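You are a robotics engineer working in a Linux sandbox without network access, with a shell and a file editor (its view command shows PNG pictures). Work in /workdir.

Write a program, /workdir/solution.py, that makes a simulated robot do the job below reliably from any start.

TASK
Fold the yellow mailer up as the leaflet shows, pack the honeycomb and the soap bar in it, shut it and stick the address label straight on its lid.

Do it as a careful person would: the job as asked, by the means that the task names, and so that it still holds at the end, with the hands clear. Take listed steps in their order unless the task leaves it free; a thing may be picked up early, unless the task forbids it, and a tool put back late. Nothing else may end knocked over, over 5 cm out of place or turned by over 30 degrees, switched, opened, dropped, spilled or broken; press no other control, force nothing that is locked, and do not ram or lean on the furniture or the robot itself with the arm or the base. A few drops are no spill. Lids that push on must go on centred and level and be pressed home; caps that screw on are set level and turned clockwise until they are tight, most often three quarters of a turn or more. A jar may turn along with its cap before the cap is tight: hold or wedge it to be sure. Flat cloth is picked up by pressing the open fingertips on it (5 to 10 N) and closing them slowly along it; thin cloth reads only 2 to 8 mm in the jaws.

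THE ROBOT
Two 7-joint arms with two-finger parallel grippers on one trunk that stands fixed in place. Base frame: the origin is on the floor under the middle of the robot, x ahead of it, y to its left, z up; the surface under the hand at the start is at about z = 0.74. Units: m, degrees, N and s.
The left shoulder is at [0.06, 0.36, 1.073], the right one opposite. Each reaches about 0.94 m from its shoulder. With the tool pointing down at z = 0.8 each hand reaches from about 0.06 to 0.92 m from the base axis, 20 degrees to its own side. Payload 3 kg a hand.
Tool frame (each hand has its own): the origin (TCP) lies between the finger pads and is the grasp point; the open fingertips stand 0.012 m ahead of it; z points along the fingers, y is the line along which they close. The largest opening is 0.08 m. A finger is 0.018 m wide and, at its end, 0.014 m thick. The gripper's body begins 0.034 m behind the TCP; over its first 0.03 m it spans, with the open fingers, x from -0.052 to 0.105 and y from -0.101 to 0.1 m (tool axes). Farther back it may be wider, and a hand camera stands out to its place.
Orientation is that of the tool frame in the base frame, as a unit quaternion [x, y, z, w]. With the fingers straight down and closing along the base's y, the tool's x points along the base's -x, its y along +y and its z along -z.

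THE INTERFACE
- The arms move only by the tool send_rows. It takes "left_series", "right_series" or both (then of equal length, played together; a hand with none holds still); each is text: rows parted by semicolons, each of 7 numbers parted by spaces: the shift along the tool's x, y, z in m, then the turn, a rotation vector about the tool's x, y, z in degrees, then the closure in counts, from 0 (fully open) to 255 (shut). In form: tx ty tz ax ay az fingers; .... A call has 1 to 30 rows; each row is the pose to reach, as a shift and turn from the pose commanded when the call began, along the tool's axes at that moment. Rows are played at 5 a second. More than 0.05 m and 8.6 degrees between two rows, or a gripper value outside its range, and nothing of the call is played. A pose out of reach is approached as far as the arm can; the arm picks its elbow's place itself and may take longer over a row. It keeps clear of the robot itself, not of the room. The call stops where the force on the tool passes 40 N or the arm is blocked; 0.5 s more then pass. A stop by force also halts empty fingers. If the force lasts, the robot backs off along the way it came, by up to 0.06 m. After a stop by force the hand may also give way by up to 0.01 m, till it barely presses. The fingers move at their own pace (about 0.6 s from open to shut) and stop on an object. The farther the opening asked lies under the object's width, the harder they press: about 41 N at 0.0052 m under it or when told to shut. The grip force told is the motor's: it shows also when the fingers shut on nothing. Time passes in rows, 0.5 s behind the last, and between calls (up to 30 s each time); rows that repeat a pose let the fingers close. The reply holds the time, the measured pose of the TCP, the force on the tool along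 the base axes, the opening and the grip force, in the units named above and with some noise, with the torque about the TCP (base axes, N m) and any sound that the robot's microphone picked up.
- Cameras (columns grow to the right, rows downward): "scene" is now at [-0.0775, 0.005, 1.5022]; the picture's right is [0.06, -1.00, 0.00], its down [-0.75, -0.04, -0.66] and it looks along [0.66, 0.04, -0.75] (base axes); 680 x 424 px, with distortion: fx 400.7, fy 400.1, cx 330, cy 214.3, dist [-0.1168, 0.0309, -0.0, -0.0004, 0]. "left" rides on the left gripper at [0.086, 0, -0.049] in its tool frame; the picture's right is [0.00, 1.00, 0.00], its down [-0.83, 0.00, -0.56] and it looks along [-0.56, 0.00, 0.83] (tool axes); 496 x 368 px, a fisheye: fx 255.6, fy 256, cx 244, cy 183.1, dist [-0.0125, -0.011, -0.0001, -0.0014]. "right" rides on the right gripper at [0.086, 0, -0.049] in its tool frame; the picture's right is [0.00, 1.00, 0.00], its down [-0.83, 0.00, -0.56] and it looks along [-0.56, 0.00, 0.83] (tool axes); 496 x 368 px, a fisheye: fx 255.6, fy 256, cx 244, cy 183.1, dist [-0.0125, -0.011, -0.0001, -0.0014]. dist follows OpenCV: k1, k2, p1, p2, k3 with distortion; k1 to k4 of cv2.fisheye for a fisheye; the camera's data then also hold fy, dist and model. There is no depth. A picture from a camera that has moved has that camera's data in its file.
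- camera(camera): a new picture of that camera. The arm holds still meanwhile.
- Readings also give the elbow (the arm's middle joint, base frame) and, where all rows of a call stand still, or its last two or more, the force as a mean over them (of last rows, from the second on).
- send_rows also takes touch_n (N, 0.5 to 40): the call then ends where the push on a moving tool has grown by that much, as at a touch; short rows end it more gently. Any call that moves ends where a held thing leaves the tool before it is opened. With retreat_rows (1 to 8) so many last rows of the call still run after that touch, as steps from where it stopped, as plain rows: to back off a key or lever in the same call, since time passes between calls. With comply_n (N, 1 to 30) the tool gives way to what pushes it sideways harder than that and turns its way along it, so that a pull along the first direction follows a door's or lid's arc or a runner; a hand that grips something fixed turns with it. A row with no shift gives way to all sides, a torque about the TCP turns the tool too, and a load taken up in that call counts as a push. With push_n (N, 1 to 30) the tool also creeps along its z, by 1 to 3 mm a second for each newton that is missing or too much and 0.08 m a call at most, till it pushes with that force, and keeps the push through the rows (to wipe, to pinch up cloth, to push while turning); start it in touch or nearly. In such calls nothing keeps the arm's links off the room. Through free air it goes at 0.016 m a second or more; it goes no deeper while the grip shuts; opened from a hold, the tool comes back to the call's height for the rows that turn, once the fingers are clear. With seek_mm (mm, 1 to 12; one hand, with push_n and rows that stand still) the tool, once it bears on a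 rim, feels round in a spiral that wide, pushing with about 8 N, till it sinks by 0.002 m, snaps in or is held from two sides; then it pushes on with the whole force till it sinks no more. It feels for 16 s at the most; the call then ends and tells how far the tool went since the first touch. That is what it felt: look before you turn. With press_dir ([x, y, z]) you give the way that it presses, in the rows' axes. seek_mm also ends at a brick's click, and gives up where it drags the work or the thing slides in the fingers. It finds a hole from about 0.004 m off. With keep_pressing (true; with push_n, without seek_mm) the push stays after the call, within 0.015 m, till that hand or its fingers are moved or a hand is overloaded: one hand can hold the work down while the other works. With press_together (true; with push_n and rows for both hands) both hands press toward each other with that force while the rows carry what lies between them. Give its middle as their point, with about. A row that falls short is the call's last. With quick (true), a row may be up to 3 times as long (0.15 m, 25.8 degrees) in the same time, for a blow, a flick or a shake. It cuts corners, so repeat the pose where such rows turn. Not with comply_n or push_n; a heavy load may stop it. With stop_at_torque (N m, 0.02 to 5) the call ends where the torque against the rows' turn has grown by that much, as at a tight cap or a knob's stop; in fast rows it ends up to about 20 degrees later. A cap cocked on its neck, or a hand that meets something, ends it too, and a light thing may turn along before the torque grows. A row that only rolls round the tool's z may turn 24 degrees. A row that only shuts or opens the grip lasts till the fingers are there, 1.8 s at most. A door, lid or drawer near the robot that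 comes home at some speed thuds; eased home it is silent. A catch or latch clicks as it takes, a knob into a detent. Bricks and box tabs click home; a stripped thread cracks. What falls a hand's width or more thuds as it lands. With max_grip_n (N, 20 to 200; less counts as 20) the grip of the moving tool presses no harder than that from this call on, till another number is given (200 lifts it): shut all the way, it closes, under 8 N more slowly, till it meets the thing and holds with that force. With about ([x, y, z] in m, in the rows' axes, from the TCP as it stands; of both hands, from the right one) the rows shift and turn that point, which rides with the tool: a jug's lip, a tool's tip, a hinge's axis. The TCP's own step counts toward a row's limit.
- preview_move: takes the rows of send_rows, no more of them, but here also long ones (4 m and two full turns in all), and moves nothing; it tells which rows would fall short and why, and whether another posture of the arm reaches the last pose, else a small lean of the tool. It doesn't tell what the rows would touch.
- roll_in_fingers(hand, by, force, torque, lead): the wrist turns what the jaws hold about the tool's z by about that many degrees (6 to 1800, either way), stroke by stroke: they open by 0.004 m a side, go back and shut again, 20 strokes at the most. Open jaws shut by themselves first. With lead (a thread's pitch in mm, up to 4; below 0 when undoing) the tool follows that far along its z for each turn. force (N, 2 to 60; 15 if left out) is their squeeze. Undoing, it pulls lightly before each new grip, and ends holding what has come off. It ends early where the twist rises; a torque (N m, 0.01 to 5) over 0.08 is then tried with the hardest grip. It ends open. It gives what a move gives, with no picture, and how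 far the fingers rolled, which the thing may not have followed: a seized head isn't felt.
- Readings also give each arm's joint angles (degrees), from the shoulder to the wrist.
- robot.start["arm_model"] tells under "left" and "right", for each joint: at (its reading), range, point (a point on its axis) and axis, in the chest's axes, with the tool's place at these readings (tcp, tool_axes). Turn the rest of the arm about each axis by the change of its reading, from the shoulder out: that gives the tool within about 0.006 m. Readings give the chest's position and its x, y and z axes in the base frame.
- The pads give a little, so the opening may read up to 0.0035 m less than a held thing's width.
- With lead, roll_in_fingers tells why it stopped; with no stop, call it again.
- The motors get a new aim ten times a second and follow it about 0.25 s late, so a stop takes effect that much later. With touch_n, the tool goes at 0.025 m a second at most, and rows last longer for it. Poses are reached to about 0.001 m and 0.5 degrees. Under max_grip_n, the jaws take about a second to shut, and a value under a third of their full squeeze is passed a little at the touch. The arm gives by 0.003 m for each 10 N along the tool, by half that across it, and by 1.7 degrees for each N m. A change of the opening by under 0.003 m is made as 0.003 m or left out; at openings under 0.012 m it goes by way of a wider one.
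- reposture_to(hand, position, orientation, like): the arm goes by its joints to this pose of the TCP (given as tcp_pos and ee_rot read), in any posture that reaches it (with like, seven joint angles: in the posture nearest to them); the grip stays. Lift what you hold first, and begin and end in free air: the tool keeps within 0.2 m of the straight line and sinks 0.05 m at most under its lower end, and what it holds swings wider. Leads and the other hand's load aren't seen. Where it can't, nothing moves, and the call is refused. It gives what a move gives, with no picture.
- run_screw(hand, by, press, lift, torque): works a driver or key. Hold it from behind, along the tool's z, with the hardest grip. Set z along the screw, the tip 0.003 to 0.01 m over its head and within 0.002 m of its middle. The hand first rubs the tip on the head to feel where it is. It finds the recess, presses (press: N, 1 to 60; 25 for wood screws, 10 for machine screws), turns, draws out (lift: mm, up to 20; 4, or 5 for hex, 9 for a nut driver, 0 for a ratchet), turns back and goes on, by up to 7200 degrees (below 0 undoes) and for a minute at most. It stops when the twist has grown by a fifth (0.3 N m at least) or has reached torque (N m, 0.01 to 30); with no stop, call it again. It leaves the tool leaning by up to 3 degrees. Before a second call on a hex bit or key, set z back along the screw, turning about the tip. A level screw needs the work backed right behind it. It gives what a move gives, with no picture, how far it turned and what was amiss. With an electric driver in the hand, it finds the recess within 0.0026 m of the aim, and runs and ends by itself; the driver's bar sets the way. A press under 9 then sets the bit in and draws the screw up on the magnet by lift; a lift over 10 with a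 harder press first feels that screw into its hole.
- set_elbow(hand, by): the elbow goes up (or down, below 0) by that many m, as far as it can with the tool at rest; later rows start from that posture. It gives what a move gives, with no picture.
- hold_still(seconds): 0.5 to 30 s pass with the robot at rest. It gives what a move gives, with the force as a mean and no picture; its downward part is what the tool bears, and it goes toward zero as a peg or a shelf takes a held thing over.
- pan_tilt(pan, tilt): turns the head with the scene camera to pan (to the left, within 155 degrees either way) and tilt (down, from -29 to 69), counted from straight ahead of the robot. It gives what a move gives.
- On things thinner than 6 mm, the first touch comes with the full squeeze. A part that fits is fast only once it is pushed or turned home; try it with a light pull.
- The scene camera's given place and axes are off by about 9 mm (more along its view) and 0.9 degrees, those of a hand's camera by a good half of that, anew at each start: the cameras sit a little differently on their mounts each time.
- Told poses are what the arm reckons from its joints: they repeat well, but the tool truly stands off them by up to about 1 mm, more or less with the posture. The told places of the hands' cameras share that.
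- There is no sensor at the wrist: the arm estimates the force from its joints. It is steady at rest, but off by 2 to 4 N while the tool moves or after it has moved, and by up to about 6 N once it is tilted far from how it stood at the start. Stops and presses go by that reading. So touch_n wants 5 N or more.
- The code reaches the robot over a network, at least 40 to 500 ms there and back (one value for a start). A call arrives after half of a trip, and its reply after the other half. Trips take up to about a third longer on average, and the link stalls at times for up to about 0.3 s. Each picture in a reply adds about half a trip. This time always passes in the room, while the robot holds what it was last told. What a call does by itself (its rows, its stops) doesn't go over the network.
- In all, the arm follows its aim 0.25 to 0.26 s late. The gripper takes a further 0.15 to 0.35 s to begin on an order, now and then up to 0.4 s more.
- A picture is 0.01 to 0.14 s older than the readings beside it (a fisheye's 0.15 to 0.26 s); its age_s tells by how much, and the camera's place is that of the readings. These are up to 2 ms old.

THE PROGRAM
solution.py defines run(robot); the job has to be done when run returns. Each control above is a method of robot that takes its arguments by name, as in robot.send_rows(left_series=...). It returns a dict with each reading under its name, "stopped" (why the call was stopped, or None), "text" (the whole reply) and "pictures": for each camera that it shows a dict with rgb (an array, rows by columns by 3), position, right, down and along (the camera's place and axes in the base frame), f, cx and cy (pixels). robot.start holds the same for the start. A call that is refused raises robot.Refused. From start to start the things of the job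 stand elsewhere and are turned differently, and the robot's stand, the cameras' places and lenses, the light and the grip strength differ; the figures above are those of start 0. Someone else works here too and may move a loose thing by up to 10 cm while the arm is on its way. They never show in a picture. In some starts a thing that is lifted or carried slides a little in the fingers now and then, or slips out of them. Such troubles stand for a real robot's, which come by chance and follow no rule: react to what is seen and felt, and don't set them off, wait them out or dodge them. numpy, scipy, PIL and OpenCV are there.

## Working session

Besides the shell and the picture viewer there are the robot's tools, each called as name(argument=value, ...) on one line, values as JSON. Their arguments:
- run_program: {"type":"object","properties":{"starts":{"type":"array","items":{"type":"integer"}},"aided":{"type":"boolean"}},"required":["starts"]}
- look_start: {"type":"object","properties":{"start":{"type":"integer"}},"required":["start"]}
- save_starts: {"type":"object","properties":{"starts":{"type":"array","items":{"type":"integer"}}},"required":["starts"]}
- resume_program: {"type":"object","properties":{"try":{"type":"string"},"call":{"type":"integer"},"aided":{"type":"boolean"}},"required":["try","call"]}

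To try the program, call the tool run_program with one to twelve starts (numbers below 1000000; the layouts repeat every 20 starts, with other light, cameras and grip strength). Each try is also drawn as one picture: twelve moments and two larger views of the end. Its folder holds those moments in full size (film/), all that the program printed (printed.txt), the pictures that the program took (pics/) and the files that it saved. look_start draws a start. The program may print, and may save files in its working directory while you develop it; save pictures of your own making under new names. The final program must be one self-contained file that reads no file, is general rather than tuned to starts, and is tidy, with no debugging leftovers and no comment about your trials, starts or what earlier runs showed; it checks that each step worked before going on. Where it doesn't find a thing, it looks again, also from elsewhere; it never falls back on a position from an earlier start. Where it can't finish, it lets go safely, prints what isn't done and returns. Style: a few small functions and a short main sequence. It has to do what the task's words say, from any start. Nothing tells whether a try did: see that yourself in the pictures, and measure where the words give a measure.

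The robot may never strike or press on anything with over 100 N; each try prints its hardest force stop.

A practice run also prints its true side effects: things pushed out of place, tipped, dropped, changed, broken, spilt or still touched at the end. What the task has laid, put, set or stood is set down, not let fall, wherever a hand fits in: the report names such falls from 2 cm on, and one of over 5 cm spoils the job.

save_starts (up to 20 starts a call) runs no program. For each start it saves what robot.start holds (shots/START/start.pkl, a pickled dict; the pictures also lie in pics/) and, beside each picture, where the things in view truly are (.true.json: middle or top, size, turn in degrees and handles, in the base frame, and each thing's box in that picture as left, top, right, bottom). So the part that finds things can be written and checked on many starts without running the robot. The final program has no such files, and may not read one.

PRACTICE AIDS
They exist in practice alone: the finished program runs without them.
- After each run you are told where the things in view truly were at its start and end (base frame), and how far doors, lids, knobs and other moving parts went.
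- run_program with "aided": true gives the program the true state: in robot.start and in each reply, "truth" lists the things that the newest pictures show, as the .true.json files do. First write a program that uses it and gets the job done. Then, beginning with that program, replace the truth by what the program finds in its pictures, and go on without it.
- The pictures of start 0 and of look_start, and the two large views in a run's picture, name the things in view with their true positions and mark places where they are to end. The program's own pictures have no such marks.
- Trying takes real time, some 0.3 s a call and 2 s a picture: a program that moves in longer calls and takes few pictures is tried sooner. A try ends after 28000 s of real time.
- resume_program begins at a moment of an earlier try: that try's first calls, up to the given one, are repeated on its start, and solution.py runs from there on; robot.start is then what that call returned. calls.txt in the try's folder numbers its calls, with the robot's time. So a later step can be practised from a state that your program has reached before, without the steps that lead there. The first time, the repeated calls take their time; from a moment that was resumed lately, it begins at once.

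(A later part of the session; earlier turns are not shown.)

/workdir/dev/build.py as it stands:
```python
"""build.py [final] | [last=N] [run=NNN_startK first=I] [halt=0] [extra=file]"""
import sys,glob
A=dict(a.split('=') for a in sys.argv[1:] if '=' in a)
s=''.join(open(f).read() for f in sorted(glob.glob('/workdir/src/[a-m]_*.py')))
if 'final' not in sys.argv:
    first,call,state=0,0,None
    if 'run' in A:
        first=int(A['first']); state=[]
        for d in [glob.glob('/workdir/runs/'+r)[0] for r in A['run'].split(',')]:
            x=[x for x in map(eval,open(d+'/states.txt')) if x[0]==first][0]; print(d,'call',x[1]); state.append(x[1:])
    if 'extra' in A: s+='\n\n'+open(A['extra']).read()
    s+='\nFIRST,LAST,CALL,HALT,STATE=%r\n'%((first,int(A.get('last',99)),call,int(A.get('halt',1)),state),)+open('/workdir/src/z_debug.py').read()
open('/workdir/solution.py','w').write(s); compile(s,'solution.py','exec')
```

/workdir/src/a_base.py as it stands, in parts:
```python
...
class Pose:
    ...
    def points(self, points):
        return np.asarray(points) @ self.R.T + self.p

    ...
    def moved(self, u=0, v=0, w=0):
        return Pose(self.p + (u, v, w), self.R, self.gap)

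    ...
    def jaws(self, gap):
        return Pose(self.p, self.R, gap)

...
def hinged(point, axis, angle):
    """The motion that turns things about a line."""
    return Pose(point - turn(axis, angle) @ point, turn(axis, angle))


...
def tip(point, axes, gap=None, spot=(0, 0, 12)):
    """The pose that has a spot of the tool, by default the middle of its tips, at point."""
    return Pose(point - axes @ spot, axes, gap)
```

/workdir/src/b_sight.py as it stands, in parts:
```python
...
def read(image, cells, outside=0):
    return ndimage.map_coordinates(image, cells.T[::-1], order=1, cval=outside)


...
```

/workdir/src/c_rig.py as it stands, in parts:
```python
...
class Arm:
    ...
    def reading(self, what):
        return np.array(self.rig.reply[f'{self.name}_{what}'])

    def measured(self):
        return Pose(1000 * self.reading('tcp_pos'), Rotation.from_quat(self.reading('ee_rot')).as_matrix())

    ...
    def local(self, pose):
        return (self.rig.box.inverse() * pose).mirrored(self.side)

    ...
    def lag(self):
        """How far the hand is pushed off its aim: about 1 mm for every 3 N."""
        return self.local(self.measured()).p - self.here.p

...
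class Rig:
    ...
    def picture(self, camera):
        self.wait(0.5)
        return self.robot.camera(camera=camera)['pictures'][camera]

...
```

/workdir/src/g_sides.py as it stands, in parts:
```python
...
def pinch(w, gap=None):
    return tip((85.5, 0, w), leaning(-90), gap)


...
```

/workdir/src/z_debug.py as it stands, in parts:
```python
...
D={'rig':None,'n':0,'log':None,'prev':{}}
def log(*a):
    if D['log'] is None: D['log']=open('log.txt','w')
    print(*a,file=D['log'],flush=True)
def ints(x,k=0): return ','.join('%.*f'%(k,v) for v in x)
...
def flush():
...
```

View /workdir/runs/078_start0/film.png

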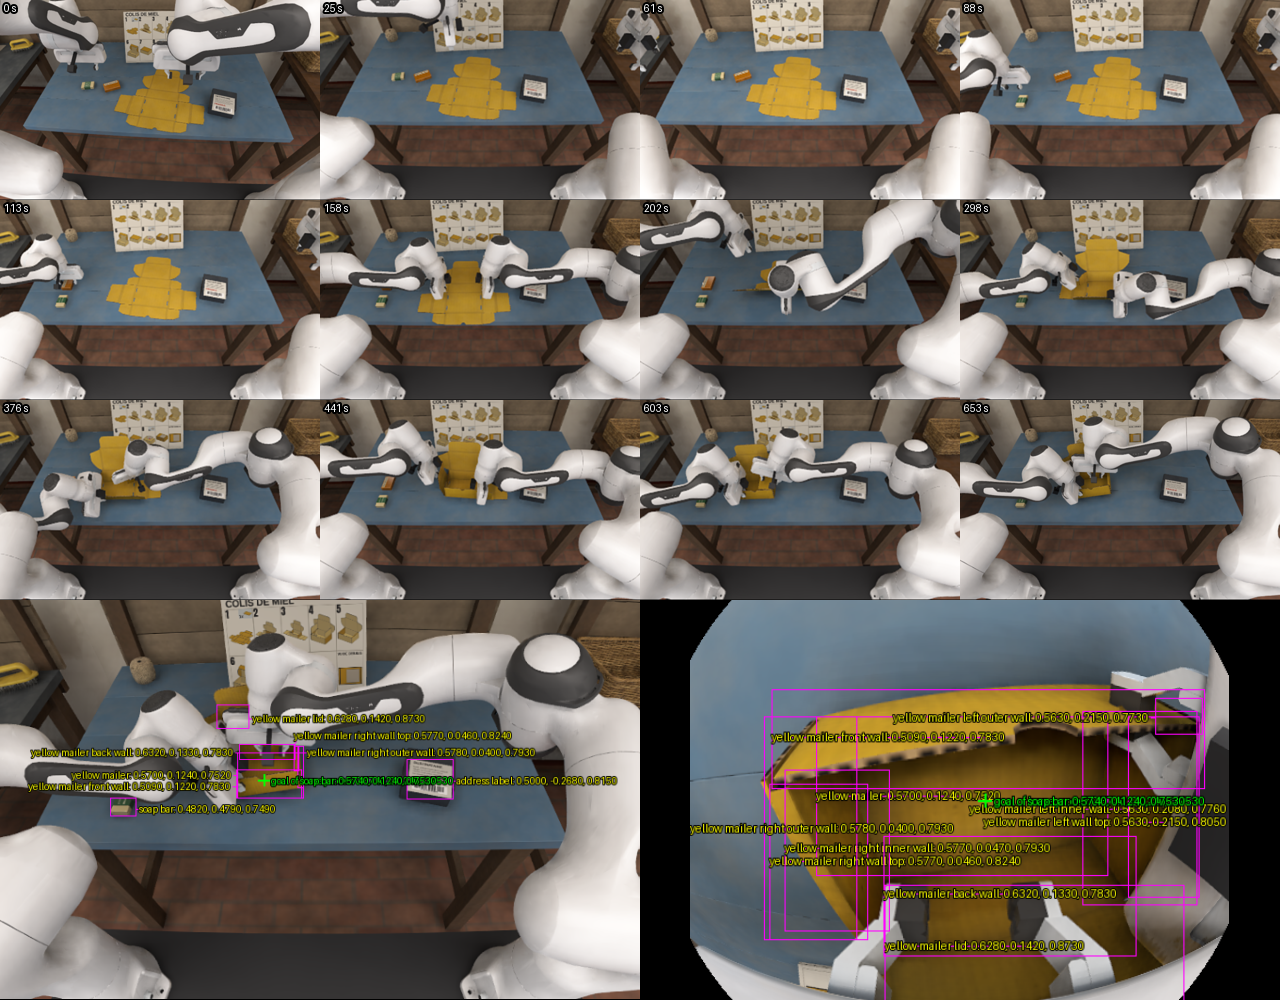

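```bash
cd /workdir
cat > dev/x1.py <<'E'
def fine(rig,arm,tag):
    flush(); T=D['T']; n=arm.name; g=lambda k:T['yellow mailer '+k]['now']
    m=arm.local(arm.measured())
    log('   %s tip(%s) lag(%s) o%.1f F(%s) | o%.1f t%.1f i%.1f sum%.1f F%.1f B%.1f fe%.1f be%.1f h%.1f clicks%d'%(tag,ints(m.points((0,0,12)),1),ints(arm.lag,1),arm.opening,ints(arm.reading('contact_force')),g(n+' outer wall'),g(n+' wall top'),g(n+' inner wall'),g(n+' wall top')+g(n+' inner wall'),g('front wall'),g('back wall'),g(n+' front ear'),g(n+' back ear'),T['yellow mailer']['centre'][2]*1000,rig.clicks))
def exp(rig):
    arm=rig.left; arm.aim=arm.measured().jaws(22); loose={'harmless': ('short by', 'left the tool')}; rig.clicks=0
    for c in ('scene','left'): rig.robot.camera(camera=c)
    def go(tag,*p,**k): arm.go(*p,**loose,**k); fine(rig,arm,tag)
    go('up',pinch(26,22),pinch(26),step=3)
    go('10',*[pinch(26,10)]*5)
    for w in (24,23,22,21,20,19,18,16,14,12): go('w%d'%w,*[pinch(w)]*3)
    rig.picture('left'); rig.picture('right'); fine(rig,arm,'wait')
    for du in (1.5,3,0,-1.5,-3,0): go('du%.1f'%du,*[pinch(14).moved(du)]*3)
    for w in (16,18,20,24): go('w%d'%w,*[pinch(w)]*3)
def steps(): return [('exp',exp)]
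E
python3 dev/build.py run=078_start0 first=7 extra=dev/x1.py
```

```text
/workdir/runs/078_start0 call 310
```

resume_program(try="078_start0", call=279, aided=true)

```text
start 0: the program ran to its end; ended at 477 s after 0 calls; force stops 0; side effects: hp box front is still touched; hp box right front ear is still touched; hp box left inner is still touched; hp box right back ear is still touched; picture: runs/080_start0/film.png
truly, at the start (base frame, m): yellow mailer middle [0.515, 0.03, 0.741], turned -97.0 degrees; honeycomb middle [0.651, 0.3, 0.75], turned 115.0 degrees; yellow mailer inside top [0.519, 0.029, 0.743], turned -97.0 degrees; soap bar middle [0.652, 0.439, 0.749], turned 99.0 degrees; address label middle [0.5, -0.268, 0.815], turned -104.0 degrees; yellow mailer left inner wall middle [0.539, 0.218, 0.741], turned to 0.0 degrees (shut 90.0, open 0.0); yellow mailer left wall top middle [0.535, 0.184, 0.741], turned to 0.0 degrees (shut 90.0, open 0.0); yellow mailer left outer wall middle [0.53, 0.149, 0.741], turned to 0.0 degrees (shut 90.0, open 0.0); yellow mailer right front ear middle [0.409, -0.069, 0.741], turned to -0.0 degrees (shut 90.0, open 0.0); yellow mailer left front ear middle [0.438, 0.153, 0.741], turned to -0.0 degrees (shut 90.0, open 0.0); yellow mailer right outer wall middle [0.499, -0.089, 0.741], turned to 0.0 degrees (shut 90.0, open 0.0); yellow mailer front wall middle [0.423, 0.042, 0.741], turned to 0.0 degrees (shut 90.0, open 0.0); yellow mailer left back ear middle [0.62, 0.13, 0.741], turned to 0.0 degrees (shut 90.0, open 0.0); yellow mailer right wall top middle [0.494, -0.124, 0.741], turned to 0.0 degrees (shut 90.0, open 0.0); yellow mailer right inner wall middle [0.49, -0.158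, 0.741], turned to 0.0 degrees (shut 90.0, open 0.0); yellow mailer right back ear middle [0.591, -0.093, 0.741], turned to 0.0 degrees (shut 90.0, open 0.0)
truly, at the end (base frame, m): yellow mailer middle [0.561, 0.074, 0.742], turned -91.0 degrees; honeycomb middle [0.602, 0.479, 0.75], turned -180.0 degrees; yellow mailer inside top [0.565, 0.074, 0.743], turned -91.0 degrees; soap bar middle [0.482, 0.479, 0.749], turned 180.0 degrees; address label middle [0.5, -0.268, 0.815], turned -104.0 degrees; yellow mailer left outer wall middle [0.562, 0.162, 0.774], turned to 89.8 degrees (shut 90.0, open 0.0); yellow mailer left inner wall middle [0.562, 0.149, 0.777], turned to 97.4 degrees (shut 90.0, open 0.0); yellow mailer left wall top middle [0.563, 0.159, 0.806], turned to 69.6 degrees (shut 90.0, open 0.0); yellow mailer right front ear middle [0.498, -0.038, 0.772], turned to -2.5 degrees (shut 90.0, open 0.0); yellow mailer left front ear middle [0.529, 0.159, 0.772], turned to 89.6 degrees (shut 90.0, open 0.0); yellow mailer left back ear middle [0.598, 0.158, 0.773], turned to 91.8 degrees (shut 90.0, open 0.0); yellow mailer right outer wall middle [0.56, -0.046, 0.742], turned to 0.7 degrees (shut 90.0, open 0.0); yellow mailer front wall middle [0.501, 0.074, 0.773], turned to 91.4 degrees (shut 90.0, open 0.0); yellow mailer right back ear middle [0.596, -0.01, 0.773], turned to 92.8 degrees (shut 90.0, open 0.0); yellow mailer right wall top middle [0.56, -0.081, 0.743], turned to 0.0 degrees (shut 90.0, open 0.0); yellow mailer back wall middle [0.624, 0.073, 0.773], turned to 88.0 degrees (shut 90.0, open 0.0)
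truly, parts that move: yellow mailer left inner wall turns from 90 (shut) to 0 (open) degrees: 0 at the start, 0 to 97.5 on the way, 97.4 at the end; yellow mailer left wall top turns from 90 (shut) to 0 (open) degrees: 0 at the start, 0 to 69.6 on the way, 69.6 at the end; yellow mailer left outer wall turns from 90 (shut) to 0 (open) degrees: 0 at the start, -0.2 to 90.4 on the way, 89.8 at the end; yellow mailer right front ear turns from 90 (shut) to 0 (open) degrees: -0 at the start, -3.9 to 2.4 on the way, -2.5 at the end; yellow mailer left front ear turns from 90 (shut) to 0 (open) degrees: -0 at the start, -0 to 147.5 on the way, 89.6 at the end; yellow mailer right outer wall turns from 90 (shut) to 0 (open) degrees: 0 at the start, 0 to 2.4 on the way, 0.7 at the end; yellow mailer front wall turns from 90 (shut) to 0 (open) degrees: 0 at the start, 0 to 92.3 on the way, 91.4 at the end; yellow mailer left back ear turns from 90 (shut) to 0 (open) degrees: 0 at the start, 0 to 157.7 on the way, 91.8 at the end
```

```bash
cd /workdir && sed -i "s/^def steps(): return .*/def steps(): return [('x',None)]*FIRST+[('exp',exp)]/" dev/x1.py && python3 dev/build.py run=078_start0 first=7 extra=dev/x1.py
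```

```text
/workdir/runs/078_start0 call 310
```

resume_program(try="078_start0", call=279, aided=true)

```text
start 0: the program crashed; ended at 479 s after 3 calls; force stops 0; side effects: hp box front is still touched; hp box right front ear is still touched; hp box left inner is still touched; hp box right back ear is still touched; picture: runs/081_start0/film.png
truly, at the start (base frame, m): yellow mailer middle [0.515, 0.03, 0.741], turned -97.0 degrees; honeycomb middle [0.651, 0.3, 0.75], turned 115.0 degrees; yellow mailer inside top [0.519, 0.029, 0.743], turned -97.0 degrees; soap bar middle [0.652, 0.439, 0.749], turned 99.0 degrees; address label middle [0.5, -0.268, 0.815], turned -104.0 degrees; yellow mailer left inner wall middle [0.539, 0.218, 0.741], turned to 0.0 degrees (shut 90.0, open 0.0); yellow mailer left wall top middle [0.535, 0.184, 0.741], turned to 0.0 degrees (shut 90.0, open 0.0); yellow mailer left outer wall middle [0.53, 0.149, 0.741], turned to 0.0 degrees (shut 90.0, open 0.0); yellow mailer right front ear middle [0.409, -0.069, 0.741], turned to -0.0 degrees (shut 90.0, open 0.0); yellow mailer left front ear middle [0.438, 0.153, 0.741], turned to -0.0 degrees (shut 90.0, open 0.0); yellow mailer right outer wall middle [0.499, -0.089, 0.741], turned to 0.0 degrees (shut 90.0, open 0.0); yellow mailer front wall middle [0.423, 0.042, 0.741], turned to 0.0 degrees (shut 90.0, open 0.0); yellow mailer left back ear middle [0.62, 0.13, 0.741], turned to 0.0 degrees (shut 90.0, open 0.0); yellow mailer right wall top middle [0.494, -0.124, 0.741], turned to 0.0 degrees (shut 90.0, open 0.0); yellow mailer right inner wall middle [0.49, -0.158, 0.741], turned to 0.0 degrees (shut 90.0, open 0.0); yellow mailer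 right back ear middle [0.591, -0.093, 0.741], turned to 0.0 degrees (shut 90.0, open 0.0)
truly, at the end (base frame, m): yellow mailer middle [0.561, 0.075, 0.742], turned -91.0 degrees; honeycomb middle [0.602, 0.479, 0.75], turned -180.0 degrees; yellow mailer inside top [0.565, 0.075, 0.744], turned -91.0 degrees; soap bar middle [0.482, 0.479, 0.749], turned 180.0 degrees; address label middle [0.5, -0.268, 0.815], turned -104.0 degrees; yellow mailer left outer wall middle [0.562, 0.163, 0.775], turned to 89.7 degrees (shut 90.0, open 0.0); yellow mailer left inner wall middle [0.562, 0.152, 0.777], turned to 102.7 degrees (shut 90.0, open 0.0); yellow mailer left wall top middle [0.563, 0.159, 0.807], turned to 69.3 degrees (shut 90.0, open 0.0); yellow mailer right front ear middle [0.498, -0.037, 0.772], turned to -2.8 degrees (shut 90.0, open 0.0); yellow mailer left front ear middle [0.529, 0.16, 0.773], turned to 89.6 degrees (shut 90.0, open 0.0); yellow mailer left back ear middle [0.598, 0.159, 0.774], turned to 90.8 degrees (shut 90.0, open 0.0); yellow mailer right outer wall middle [0.56, -0.045, 0.742], turned to 0.7 degrees (shut 90.0, open 0.0); yellow mailer front wall middle [0.501, 0.075, 0.774], turned to 91.4 degrees (shut 90.0, open 0.0); yellow mailer right back ear middle [0.596, -0.01, 0.773], turned to 92.8 degrees (shut 90.0, open 0.0); yellow mailer right wall top middle [0.56, -0.08, 0.742], turned to 0.0 degrees (shut 90.0, open 0.0); yellow mailer back wall middle [0.624, 0.074, 0.774], turned to 88.0 degrees (shut 90.0, open 0.0)
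truly, parts that move: yellow mailer left inner wall turns from 90 (shut) to 0 (open) degrees: 0 at the start, 0 to 102.8 on the way, 102.7 at the end; yellow mailer left wall top turns from 90 (shut) to 0 (open) degrees: 0 at the start, 0 to 69.6 on the way, 69.3 at the end; yellow mailer left outer wall turns from 90 (shut) to 0 (open) degrees: 0 at the start, 0 to 89.8 on the way, 89.7 at the end; yellow mailer right front ear turns from 90 (shut) to 0 (open) degrees: -0 at the start, -2.8 to -0 on the way, -2.8 at the end; yellow mailer left front ear turns from 90 (shut) to 0 (open) degrees: -0 at the start, -0 to 89.6 on the way, 89.6 at the end; yellow mailer right outer wall turns from 90 (shut) to 0 (open) degrees: 0 at the start, 0 to 0.7 on the way, 0.7 at the end; yellow mailer front wall turns from 90 (shut) to 0 (open) degrees: 0 at the start, 0 to 91.4 on the way, 91.4 at the end; yellow mailer left back ear turns from 90 (shut) to 0 (open) degrees: 0 at the start, 0 to 90.8 on the way, 90.8 at the end
Traceback (most recent call last):
  File "solution.py", line 1285, in run
    try: _run(Spy(robot))
         ~~~~^^^^^^^^^^^^
  File "solution.py", line 1157, in run
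    todo[0][1](rig)
    ~~~~~~~~~~^^^^^
  File "solution.py", line 1276, in step
    try: f(rig)
         ~^^^^^
  File "solution.py", line 1172, in exp
    go('up',pinch(26,22),pinch(26),step=3)
    ~~^^^^^^^^^^^^^^^^^^^^^^^^^^^^^^^^^^^^
  File "solution.py", line 1171, in go
    def go(tag,*p,**k): arm.go(*p,**loose,**k); fine(rig,arm,tag)
                                                ~~~~^^^^^^^^^^^^^
  File "solution.py", line 1167, in fine
    log('   %s tip(%s) lag(%s) o%.1f F(%s) | o%.1f t%.1f i%.1f sum%.1f F%.1f B%.1f fe%.1f be%.1f h%.1f clicks%d'%(tag,ints(m.points((0,0,12)),1),ints(arm.lag,1),arm.opening,ints(arm.reading('contact_force')),g(n+' outer wall'),g(n+' wall top'),g(n+' inner wall'),g(n+' wall top')+g(n+' inner wall'),g('front wall'),g('back wall'),g(n+' front ear'),g(n+' back ear'),T['yellow mailer']['centre'][2]*1000,rig.clicks))
                                                                                                                                                                                                                                                                                                                                                            ~^^^^^^^^^^^^^^^
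  File "solution.py", line 1165, in <lambda>
    flush(); T=D['T']; n=arm.name; g=lambda k:T['yellow mailer '+k]['now']
                                              ~^^^^^^^^^^^^^^^^^^^^
KeyError: 'yellow mailer left back ear'
```

```bash
cd /workdir && grep -E "^   |heard|TROUBLE" runs/081*/log.txt | cut -c1-200
```

```text
(no output)
```

```bash
cd /workdir && sed -i "s/g=lambda k:T\['yellow mailer '+k\]\['now'\]/g=lambda k:T.get('yellow mailer '+k,{'now':-1})['now']/; s/for c in ('scene','left'): rig.robot.camera(camera=c)/for c in ('scene','right','left'): rig.robot.camera(camera=c)/" dev/x1.py && python3 dev/build.py run=078_start0 first=7 extra=dev/x1.py
```

```text
/workdir/runs/078_start0 call 310
```

resume_program(try="078_start0", call=279, aided=true)

```text
start 0: the program ran to its end; ended at 510 s after 29 calls; force stops 0; side effects: hp box front is still touched; hp box right front ear is still touched; hp box left side is still touched; hp box left inner is still touched; hp box right back ear is still touched; picture: runs/082_start0/film.png
truly, at the start (base frame, m): yellow mailer middle [0.515, 0.03, 0.741], turned -97.0 degrees; honeycomb middle [0.651, 0.3, 0.75], turned 115.0 degrees; yellow mailer inside top [0.519, 0.029, 0.743], turned -97.0 degrees; soap bar middle [0.652, 0.439, 0.749], turned 99.0 degrees; address label middle [0.5, -0.268, 0.815], turned -104.0 degrees; yellow mailer left inner wall middle [0.539, 0.218, 0.741], turned to 0.0 degrees (shut 90.0, open 0.0); yellow mailer left wall top middle [0.535, 0.184, 0.741], turned to 0.0 degrees (shut 90.0, open 0.0); yellow mailer left outer wall middle [0.53, 0.149, 0.741], turned to 0.0 degrees (shut 90.0, open 0.0); yellow mailer right front ear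 middle [0.409, -0.069, 0.741], turned to -0.0 degrees (shut 90.0, open 0.0); yellow mailer left front ear middle [0.438, 0.153, 0.741], turned to -0.0 degrees (shut 90.0, open 0.0); yellow mailer right outer wall middle [0.499, -0.089, 0.741], turned to 0.0 degrees (shut 90.0, open 0.0); yellow mailer front wall middle [0.423, 0.042, 0.741], turned to 0.0 degrees (shut 90.0, open 0.0); yellow mailer left back ear middle [0.62, 0.13, 0.741], turned to 0.0 degrees (shut 90.0, open 0.0); yellow mailer right wall top middle [0.494, -0.124, 0.741], turned to 0.0 degrees (shut 90.0, open 0.0); yellow mailer right inner wall middle [0.49, -0.158, 0.741], turned to 0.0 degrees (shut 90.0, open 0.0); yellow mailer right back ear middle [0.591, -0.093, 0.741], turned to 0.0 degrees (shut 90.0, open 0.0)
truly, at the end (base frame, m): yellow mailer middle [0.561, 0.075, 0.742], turned -90.0 degrees; honeycomb middle [0.602, 0.479, 0.75], turned -180.0 degrees; yellow mailer inside top [0.565, 0.075, 0.744], turned -90.0 degrees; soap bar middle [0.482, 0.479, 0.749], turned 180.0 degrees; address label middle [0.5, -0.268, 0.815], turned -104.0 degrees; yellow mailer left outer wall middle [0.561, 0.164, 0.774], turned to 90.0 degrees (shut 90.0, open 0.0); yellow mailer left inner wall middle [0.561, 0.157, 0.777], turned to 110.8 degrees (shut 90.0, open 0.0); yellow mailer left wall top middle [0.561, 0.16, 0.807], turned to 68.8 degrees (shut 90.0, open 0.0); yellow mailer right front ear middle [0.499, -0.037, 0.772], turned to -3.2 degrees (shut 90.0, open 0.0); yellow mailer left front ear middle [0.528, 0.16, 0.772], turned to 89.6 degrees (shut 90.0, open 0.0); yellow mailer left back ear middle [0.596, 0.16, 0.773], turned to 89.6 degrees (shut 90.0, open 0.0); yellow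 mailer right outer wall middle [0.561, -0.045, 0.742], turned to 0.6 degrees (shut 90.0, open 0.0); yellow mailer front wall middle [0.5, 0.075, 0.774], turned to 91.4 degrees (shut 90.0, open 0.0); yellow mailer right back ear middle [0.596, -0.009, 0.773], turned to 91.3 degrees (shut 90.0, open 0.0); yellow mailer right wall top middle [0.561, -0.079, 0.742], turned to 0.0 degrees (shut 90.0, open 0.0); yellow mailer back wall middle [0.624, 0.075, 0.773], turned to 88.0 degrees (shut 90.0, open 0.0)
truly, parts that move: yellow mailer left inner wall turns from 90 (shut) to 0 (open) degrees: 0 at the start, 0 to 111.8 on the way, 110.8 at the end; yellow mailer left wall top turns from 90 (shut) to 0 (open) degrees: 0 at the start, 0 to 70.5 on the way, 68.8 at the end; yellow mailer left outer wall turns from 90 (shut) to 0 (open) degrees: 0 at the start, 0 to 90 on the way, 90 at the end; yellow mailer right front ear turns from 90 (shut) to 0 (open) degrees: -0 at the start, -3.2 to -0 on the way, -3.2 at the end; yellow mailer left front ear turns from 90 (shut) to 0 (open) degrees: -0 at the start, -0 to 89.6 on the way, 89.6 at the end; yellow mailer right outer wall turns from 90 (shut) to 0 (open) degrees: 0 at the start, 0 to 0.7 on the way, 0.6 at the end; yellow mailer front wall turns from 90 (shut) to 0 (open) degrees: 0 at the start, 0 to 91.4 on the way, 91.4 at the end; yellow mailer left back ear turns from 90 (shut) to 0 (open) degrees: 0 at the start, 0 to 89.6 on the way, 89.6 at the end
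```

```bash
cd /workdir && grep -E "^   |heard|TROUBLE" runs/082*/log.txt | cut -c1-200
```

```text
   up tip(84.8,-0.2,26.2) lag(-0.6,-0.2,0.2) o22.3 F(0,-4,1) | o89.7 t69.3 i102.9 sum172.2 F91.4 B88.0 fe89.6 be-1.0 h742.0 clicks0
   10 tip(84.8,-0.1,26.2) lag(-0.6,-0.0,0.2) o9.7 F(-3,-2,2) | o90.0 t68.5 i111.0 sum179.5 F91.4 B87.9 fe89.6 be-1.0 h742.0 clicks0
   w24 tip(84.9,-0.1,25.3) lag(-0.5,-0.0,1.3) o9.7 F(-3,-2,4) | o90.0 t68.3 i111.4 sum179.7 F91.4 B87.9 fe89.6 be-1.0 h742.0 clicks0
   w23 tip(84.8,-0.6,24.1) lag(-0.6,-0.5,1.1) o9.5 F(-2,-2,5) | o90.0 t68.3 i111.5 sum179.8 F91.4 B87.9 fe89.6 be-1.0 h742.0 clicks0
   w22 tip(84.8,-0.2,22.9) lag(-0.6,-0.1,0.9) o9.5 F(-1,0,5) | o90.0 t68.1 i111.6 sum179.7 F91.4 B87.9 fe89.6 be-1.0 h742.0 clicks0
   w21 tip(84.8,-0.3,22.6) lag(-0.6,-0.2,1.6) o9.5 F(-2,-1,6) | o90.0 t68.0 i111.8 sum179.8 F91.4 B87.9 fe89.6 be-1.0 h742.0 clicks0
   w20 tip(84.8,-0.2,22.5) lag(-0.6,-0.2,2.5) o9.5 F(-2,-0,9) | o90.0 t68.1 i111.7 sum179.8 F91.4 B87.9 fe89.6 be-1.0 h742.0 clicks0
   w19 tip(84.8,-0.2,22.5) lag(-0.6,-0.2,3.5) o9.5 F(-2,-0,9) | o90.0 t68.1 i111.7 sum179.8 F91.4 B87.9 fe89.6 be-1.0 h742.0 clicks0
   w18 tip(84.8,-0.2,22.5) lag(-0.6,-0.2,4.5) o9.5 F(-3,0,11) | o90.0 t68.1 i111.6 sum179.7 F91.4 B87.9 fe89.6 be-1.0 h742.0 clicks0
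   w16 tip(84.8,-0.4,22.2) lag(-0.6,-0.4,6.2) o9.7 F(-4,1,16) | o90.0 t68.5 i111.2 sum179.7 F91.4 B87.9 fe89.6 be-1.0 h742.0 clicks0
   w14 tip(84.7,-0.3,22.1) lag(-0.7,-0.3,8.1) o9.7 F(-5,2,21) | o90.0 t69.1 i110.4 sum179.5 F91.4 B87.9 fe89.6 be-1.0 h741.0 clicks0
   w12 tip(84.7,-0.2,22.0) lag(-0.7,-0.3,10.0) o9.7 F(-7,3,26) | o89.9 t69.9 i109.6 sum179.5 F91.4 B87.9 fe89.6 be-1.0 h741.0 clicks0
   wait tip(84.6,-0.1,22.0) lag(-0.8,-0.2,10.0) o9.9 F(-6,3,26) | o89.9 t70.4 i108.9 sum179.3 F91.4 B88.0 fe89.6 be89.6 h741.0 clicks0
   du1.5 tip(84.7,-0.1,22.0) lag(-2.2,-0.2,8.0) o9.9 F(-5,-0,20) | o89.9 t70.5 i108.9 sum179.4 F91.4 B88.0 fe89.6 be89.6 h741.0 clicks0
   du3.0 tip(84.8,-0.1,22.0) lag(-3.6,-0.2,8.0) o9.7 F(-3,-5,20) | o89.9 t70.4 i109.1 sum179.5 F91.4 B88.0 fe89.6 be89.6 h742.0 clicks0
   du0.0 tip(84.7,-0.1,22.0) lag(-0.7,-0.2,8.0) o9.7 F(-6,2,21) | o89.9 t70.4 i109.0 sum179.4 F91.4 B88.0 fe89.6 be89.6 h741.0 clicks0
   du-1.5 tip(84.6,-0.0,22.0) lag(0.7,-0.1,8.0) o9.9 F(-7,7,22) | o89.9 t70.4 i108.9 sum179.3 F91.4 B88.0 fe89.6 be89.6 h742.0 clicks0
   du-3.0 tip(84.3,0.1,22.0) lag(1.9,-0.0,8.0) o9.9 F(-8,9,22) | o89.9 t70.4 i108.8 sum179.2 F91.4 B88.0 fe89.6 be89.6 h741.0 clicks0
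   du0.0 tip(84.3,0.2,22.0) lag(-1.1,0.1,8.0) o9.9 F(-6,3,21) | o89.9 t70.5 i108.8 sum179.3 F91.4 B88.0 fe89.6 be89.6 h742.0 clicks0
   w16 tip(84.3,0.2,22.0) lag(-1.1,0.1,6.0) o9.9 F(-5,1,16) | o89.9 t70.5 i108.9 sum179.4 F91.4 B88.0 fe89.6 be89.6 h742.0 clicks0
   w18 tip(84.4,0.1,22.2) lag(-1.0,0.1,4.2) o9.7 F(-4,0,12) | o89.9 t70.2 i109.3 sum179.5 F91.4 B88.0 fe89.6 be89.6 h742.0 clicks0
   w20 tip(84.3,0.2,22.4) lag(-1.1,0.2,2.4) o9.7 F(-2,-1,7) | o89.9 t69.7 i109.9 sum179.6 F91.4 B88.0 fe89.6 be89.6 h742.0 clicks0
   w24 tip(84.8,-0.4,23.1) lag(-0.6,-0.3,-0.9) o9.7 F(0,-2,0) | o90.0 t68.8 i110.8 sum179.6 F91.4 B88.0 fe89.6 be89.6 h742.0 clicks0
```

```bash
cd /workdir && python3 - <<'E'
s=open('dev/x1.py').read()
a=s.index("    for w in (24,23"); b=s.index("def steps")
s=s[:a]+'''    go('w19',*[pinch(19)]*3)
    grip=rig.right.here
    for a in (2,4,5,6,7,8):
        rig.right.go(*[hinged(np.array([0,-61.5,1.5]),U,a)*grip]*3,**loose); fine(rig,arm,'F-%d'%a)
    for w in (17,15,13): go('w%d'%w,*[pinch(w)]*3)
    go('o20',*[pinch(13,20)]*4)
    for w in (16,20,24): go('w%d'%w,*[pinch(w)]*3)
'''+s[b:]
open('dev/x1.py','w').write(s)
E
python3 dev/build.py run=078_start0 first=7 extra=dev/x1.py
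```

```text
/workdir/runs/078_start0 call 310
```

resume_program(try="078_start0", call=279, aided=true)

```text
start 0: the program ran to its end; ended at 501 s after 19 calls; force stops 0; side effects: hp box front is still touched; hp box right front ear is still touched; picture: runs/083_start0/film.png
truly, at the start (base frame, m): yellow mailer middle [0.515, 0.03, 0.741], turned -97.0 degrees; honeycomb middle [0.651, 0.3, 0.75], turned 115.0 degrees; yellow mailer inside top [0.519, 0.029, 0.743], turned -97.0 degrees; soap bar middle [0.652, 0.439, 0.749], turned 99.0 degrees; address label middle [0.5, -0.268, 0.815], turned -104.0 degrees; yellow mailer left inner wall middle [0.539, 0.218, 0.741], turned to 0.0 degrees (shut 90.0, open 0.0); yellow mailer left wall top middle [0.535, 0.184, 0.741], turned to 0.0 degrees (shut 90.0, open 0.0); yellow mailer left outer wall middle [0.53, 0.149, 0.741], turned to 0.0 degrees (shut 90.0, open 0.0); yellow mailer right front ear middle [0.409, -0.069, 0.741], turned to -0.0 degrees (shut 90.0, open 0.0); yellow mailer left front ear middle [0.438, 0.153, 0.741], turned to -0.0 degrees (shut 90.0, open 0.0); yellow mailer right outer wall middle [0.499, -0.089, 0.741], turned to 0.0 degrees (shut 90.0, open 0.0); yellow mailer front wall middle [0.423, 0.042, 0.741], turned to 0.0 degrees (shut 90.0, open 0.0); yellow mailer left back ear middle [0.62, 0.13, 0.741], turned to 0.0 degrees (shut 90.0, open 0.0); yellow mailer right wall top middle [0.494, -0.124, 0.741], turned to 0.0 degrees (shut 90.0, open 0.0); yellow mailer right inner wall middle [0.49, -0.158, 0.741], turned to 0.0 degrees (shut 90.0, open 0.0); yellow mailer right back ear middle [0.591, -0.093, 0.741], turned to 0.0 degrees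 (shut 90.0, open 0.0)
truly, at the end (base frame, m): yellow mailer middle [0.559, 0.075, 0.742], turned -90.0 degrees; honeycomb middle [0.602, 0.479, 0.75], turned -180.0 degrees; yellow mailer inside top [0.563, 0.075, 0.743], turned -90.0 degrees; soap bar middle [0.482, 0.479, 0.749], turned 180.0 degrees; address label middle [0.5, -0.268, 0.815], turned -104.0 degrees; yellow mailer left outer wall middle [0.558, 0.163, 0.773], turned to 89.6 degrees (shut 90.0, open 0.0); yellow mailer left inner wall middle [0.558, 0.156, 0.775], turned to 99.4 degrees (shut 90.0, open 0.0); yellow mailer left wall top middle [0.558, 0.16, 0.805], turned to 79.8 degrees (shut 90.0, open 0.0); yellow mailer right front ear middle [0.496, -0.038, 0.772], turned to -0.9 degrees (shut 90.0, open 0.0); yellow mailer left back ear middle [0.594, 0.16, 0.773], turned to 89.5 degrees (shut 90.0, open 0.0); yellow mailer left front ear middle [0.523, 0.16, 0.773], turned to 89.5 degrees (shut 90.0, open 0.0); yellow mailer front wall middle [0.496, 0.075, 0.773], turned to 87.9 degrees (shut 90.0, open 0.0); yellow mailer right outer wall middle [0.559, -0.045, 0.742], turned to 0.6 degrees (shut 90.0, open 0.0); yellow mailer right back ear middle [0.594, -0.01, 0.773], turned to 91.1 degrees (shut 90.0, open 0.0); yellow mailer right wall top middle [0.559, -0.08, 0.742], turned to 0.0 degrees (shut 90.0, open 0.0); yellow mailer back wall middle [0.621, 0.075, 0.773], turned to 87.8 degrees (shut 90.0, open 0.0)
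truly, parts that move: yellow mailer left inner wall turns from 90 (shut) to 0 (open) degrees: 0 at the start, 0 to 111.1 on the way, 99.4 at the end; yellow mailer left wall top turns from 90 (shut) to 0 (open) degrees: 0 at the start, 0 to 80.3 on the way, 79.8 at the end; yellow mailer left outer wall turns from 90 (shut) to 0 (open) degrees: 0 at the start, 0 to 90 on the way, 89.6 at the end; yellow mailer right front ear turns from 90 (shut) to 0 (open) degrees: -0 at the start, -3 to 0.1 on the way, -0.9 at the end; yellow mailer left front ear turns from 90 (shut) to 0 (open) degrees: -0 at the start, -0 to 89.6 on the way, 89.5 at the end; yellow mailer right outer wall turns from 90 (shut) to 0 (open) degrees: 0 at the start, 0 to 0.7 on the way, 0.6 at the end; yellow mailer front wall turns from 90 (shut) to 0 (open) degrees: 0 at the start, 0 to 91.4 on the way, 87.9 at the end; yellow mailer left back ear turns from 90 (shut) to 0 (open) degrees: 0 at the start, 0 to 89.5 on the way, 89.5 at the end
```

```bash
cd /workdir && grep -E "^   |heard|TROUBLE" runs/083*/log.txt | cut -c1-200
```

```text
   up tip(85.5,-0.2,26.3) lag(-0.0,-0.2,0.3) o22.3 F(-0,-4,1) | o89.7 t69.3 i103.6 sum172.9 F91.4 B88.0 fe89.6 be-1.0 h742.0 clicks0
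   10 tip(84.7,-0.5,26.3) lag(-0.8,-0.5,0.3) o9.7 F(-2,-2,3) | o90.0 t68.4 i111.1 sum179.5 F91.4 B88.0 fe89.6 be-1.0 h742.0 clicks0
   w19 tip(84.7,-0.6,22.3) lag(-0.7,-0.6,3.3) o9.7 F(-4,0,11) | o90.0 t68.7 i111.1 sum179.8 F91.4 B88.0 fe89.6 be-1.0 h742.0 clicks0
   F-2 tip(84.7,-0.7,22.2) lag(-0.7,-0.7,3.2) o9.7 F(-5,0,11) | o90.0 t68.7 i111.1 sum179.8 F91.4 B88.0 fe89.6 be-1.0 h741.0 clicks0
   F-4 tip(84.5,-0.8,22.2) lag(-0.9,-0.8,3.2) o9.7 F(-4,-0,11) | o90.0 t68.7 i111.1 sum179.8 F91.3 B88.0 fe89.6 be-1.0 h741.0 clicks0
   F-5 tip(84.3,-0.8,22.2) lag(-1.2,-0.9,3.2) o9.7 F(-4,-1,11) | o90.0 t69.1 i110.7 sum179.8 F90.7 B83.1 fe89.6 be-1.0 h741.0 clicks0
   F-6 tip(84.3,-0.8,22.2) lag(-1.2,-0.9,3.2) o9.5 F(-7,0,10) | o90.0 t69.4 i110.6 sum180.0 F89.1 B83.1 fe89.6 be-1.0 h741.0 clicks0
   F-7 tip(84.3,-0.8,22.1) lag(-1.2,-0.9,3.1) o9.5 F(-6,0,10) | o90.0 t69.7 i110.3 sum180.0 F88.4 B83.2 fe89.6 be-1.0 h741.0 clicks0
   F-8 tip(84.3,-0.7,22.1) lag(-1.2,-0.8,3.1) o9.5 F(-6,0,10) | o90.0 t69.9 i110.1 sum180.0 F87.5 B83.2 fe89.6 be-1.0 h741.0 clicks0
   w17 tip(84.3,-0.7,22.0) lag(-1.2,-0.8,5.0) o9.7 F(-8,1,14) | o89.9 t71.3 i108.7 sum180.0 F87.4 B83.2 fe89.6 be-1.0 h741.0 clicks0
   w15 tip(84.3,-0.7,21.7) lag(-1.2,-0.8,6.7) o9.9 F(-8,2,19) | o89.9 t75.1 i104.7 sum179.8 F87.4 B83.4 fe89.6 be-1.0 h741.0 clicks0
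325  exp:1178 B=85 Lt=80 Li=100 ! heard: click, click
   w13 tip(84.3,-0.6,21.1) lag(-1.2,-0.7,8.1) o10.1 F(-6,2,21) | o89.6 t80.3 i99.5 sum179.8 F87.3 B85.3 fe89.5 be-1.0 h741.0 clicks2
   o20 tip(84.2,-1.6,21.3) lag(-1.3,-1.7,8.3) o19.5 F(-1,1,3) | o89.6 t79.8 i99.5 sum179.3 F87.8 B87.6 fe89.5 be-1.0 h742.0 clicks2
   w16 tip(83.7,-1.4,21.2) lag(-1.7,-1.4,5.2) o19.5 F(-5,-0,14) | o89.6 t79.8 i99.4 sum179.2 F87.9 B87.8 fe89.5 be-1.0 h741.0 clicks2
   w20 tip(85.3,-0.5,21.3) lag(-0.2,-0.5,1.3) o19.5 F(-4,-1,5) | o89.6 t79.8 i99.4 sum179.2 F87.9 B87.8 fe89.5 be-1.0 h741.0 clicks2
   w24 tip(85.6,-0.4,23.6) lag(0.1,-0.3,-0.4) o19.5 F(-2,-1,1) | o89.6 t79.8 i99.4 sum179.2 F87.9 B87.8 fe89.5 be-1.0 h742.0 clicks2
```

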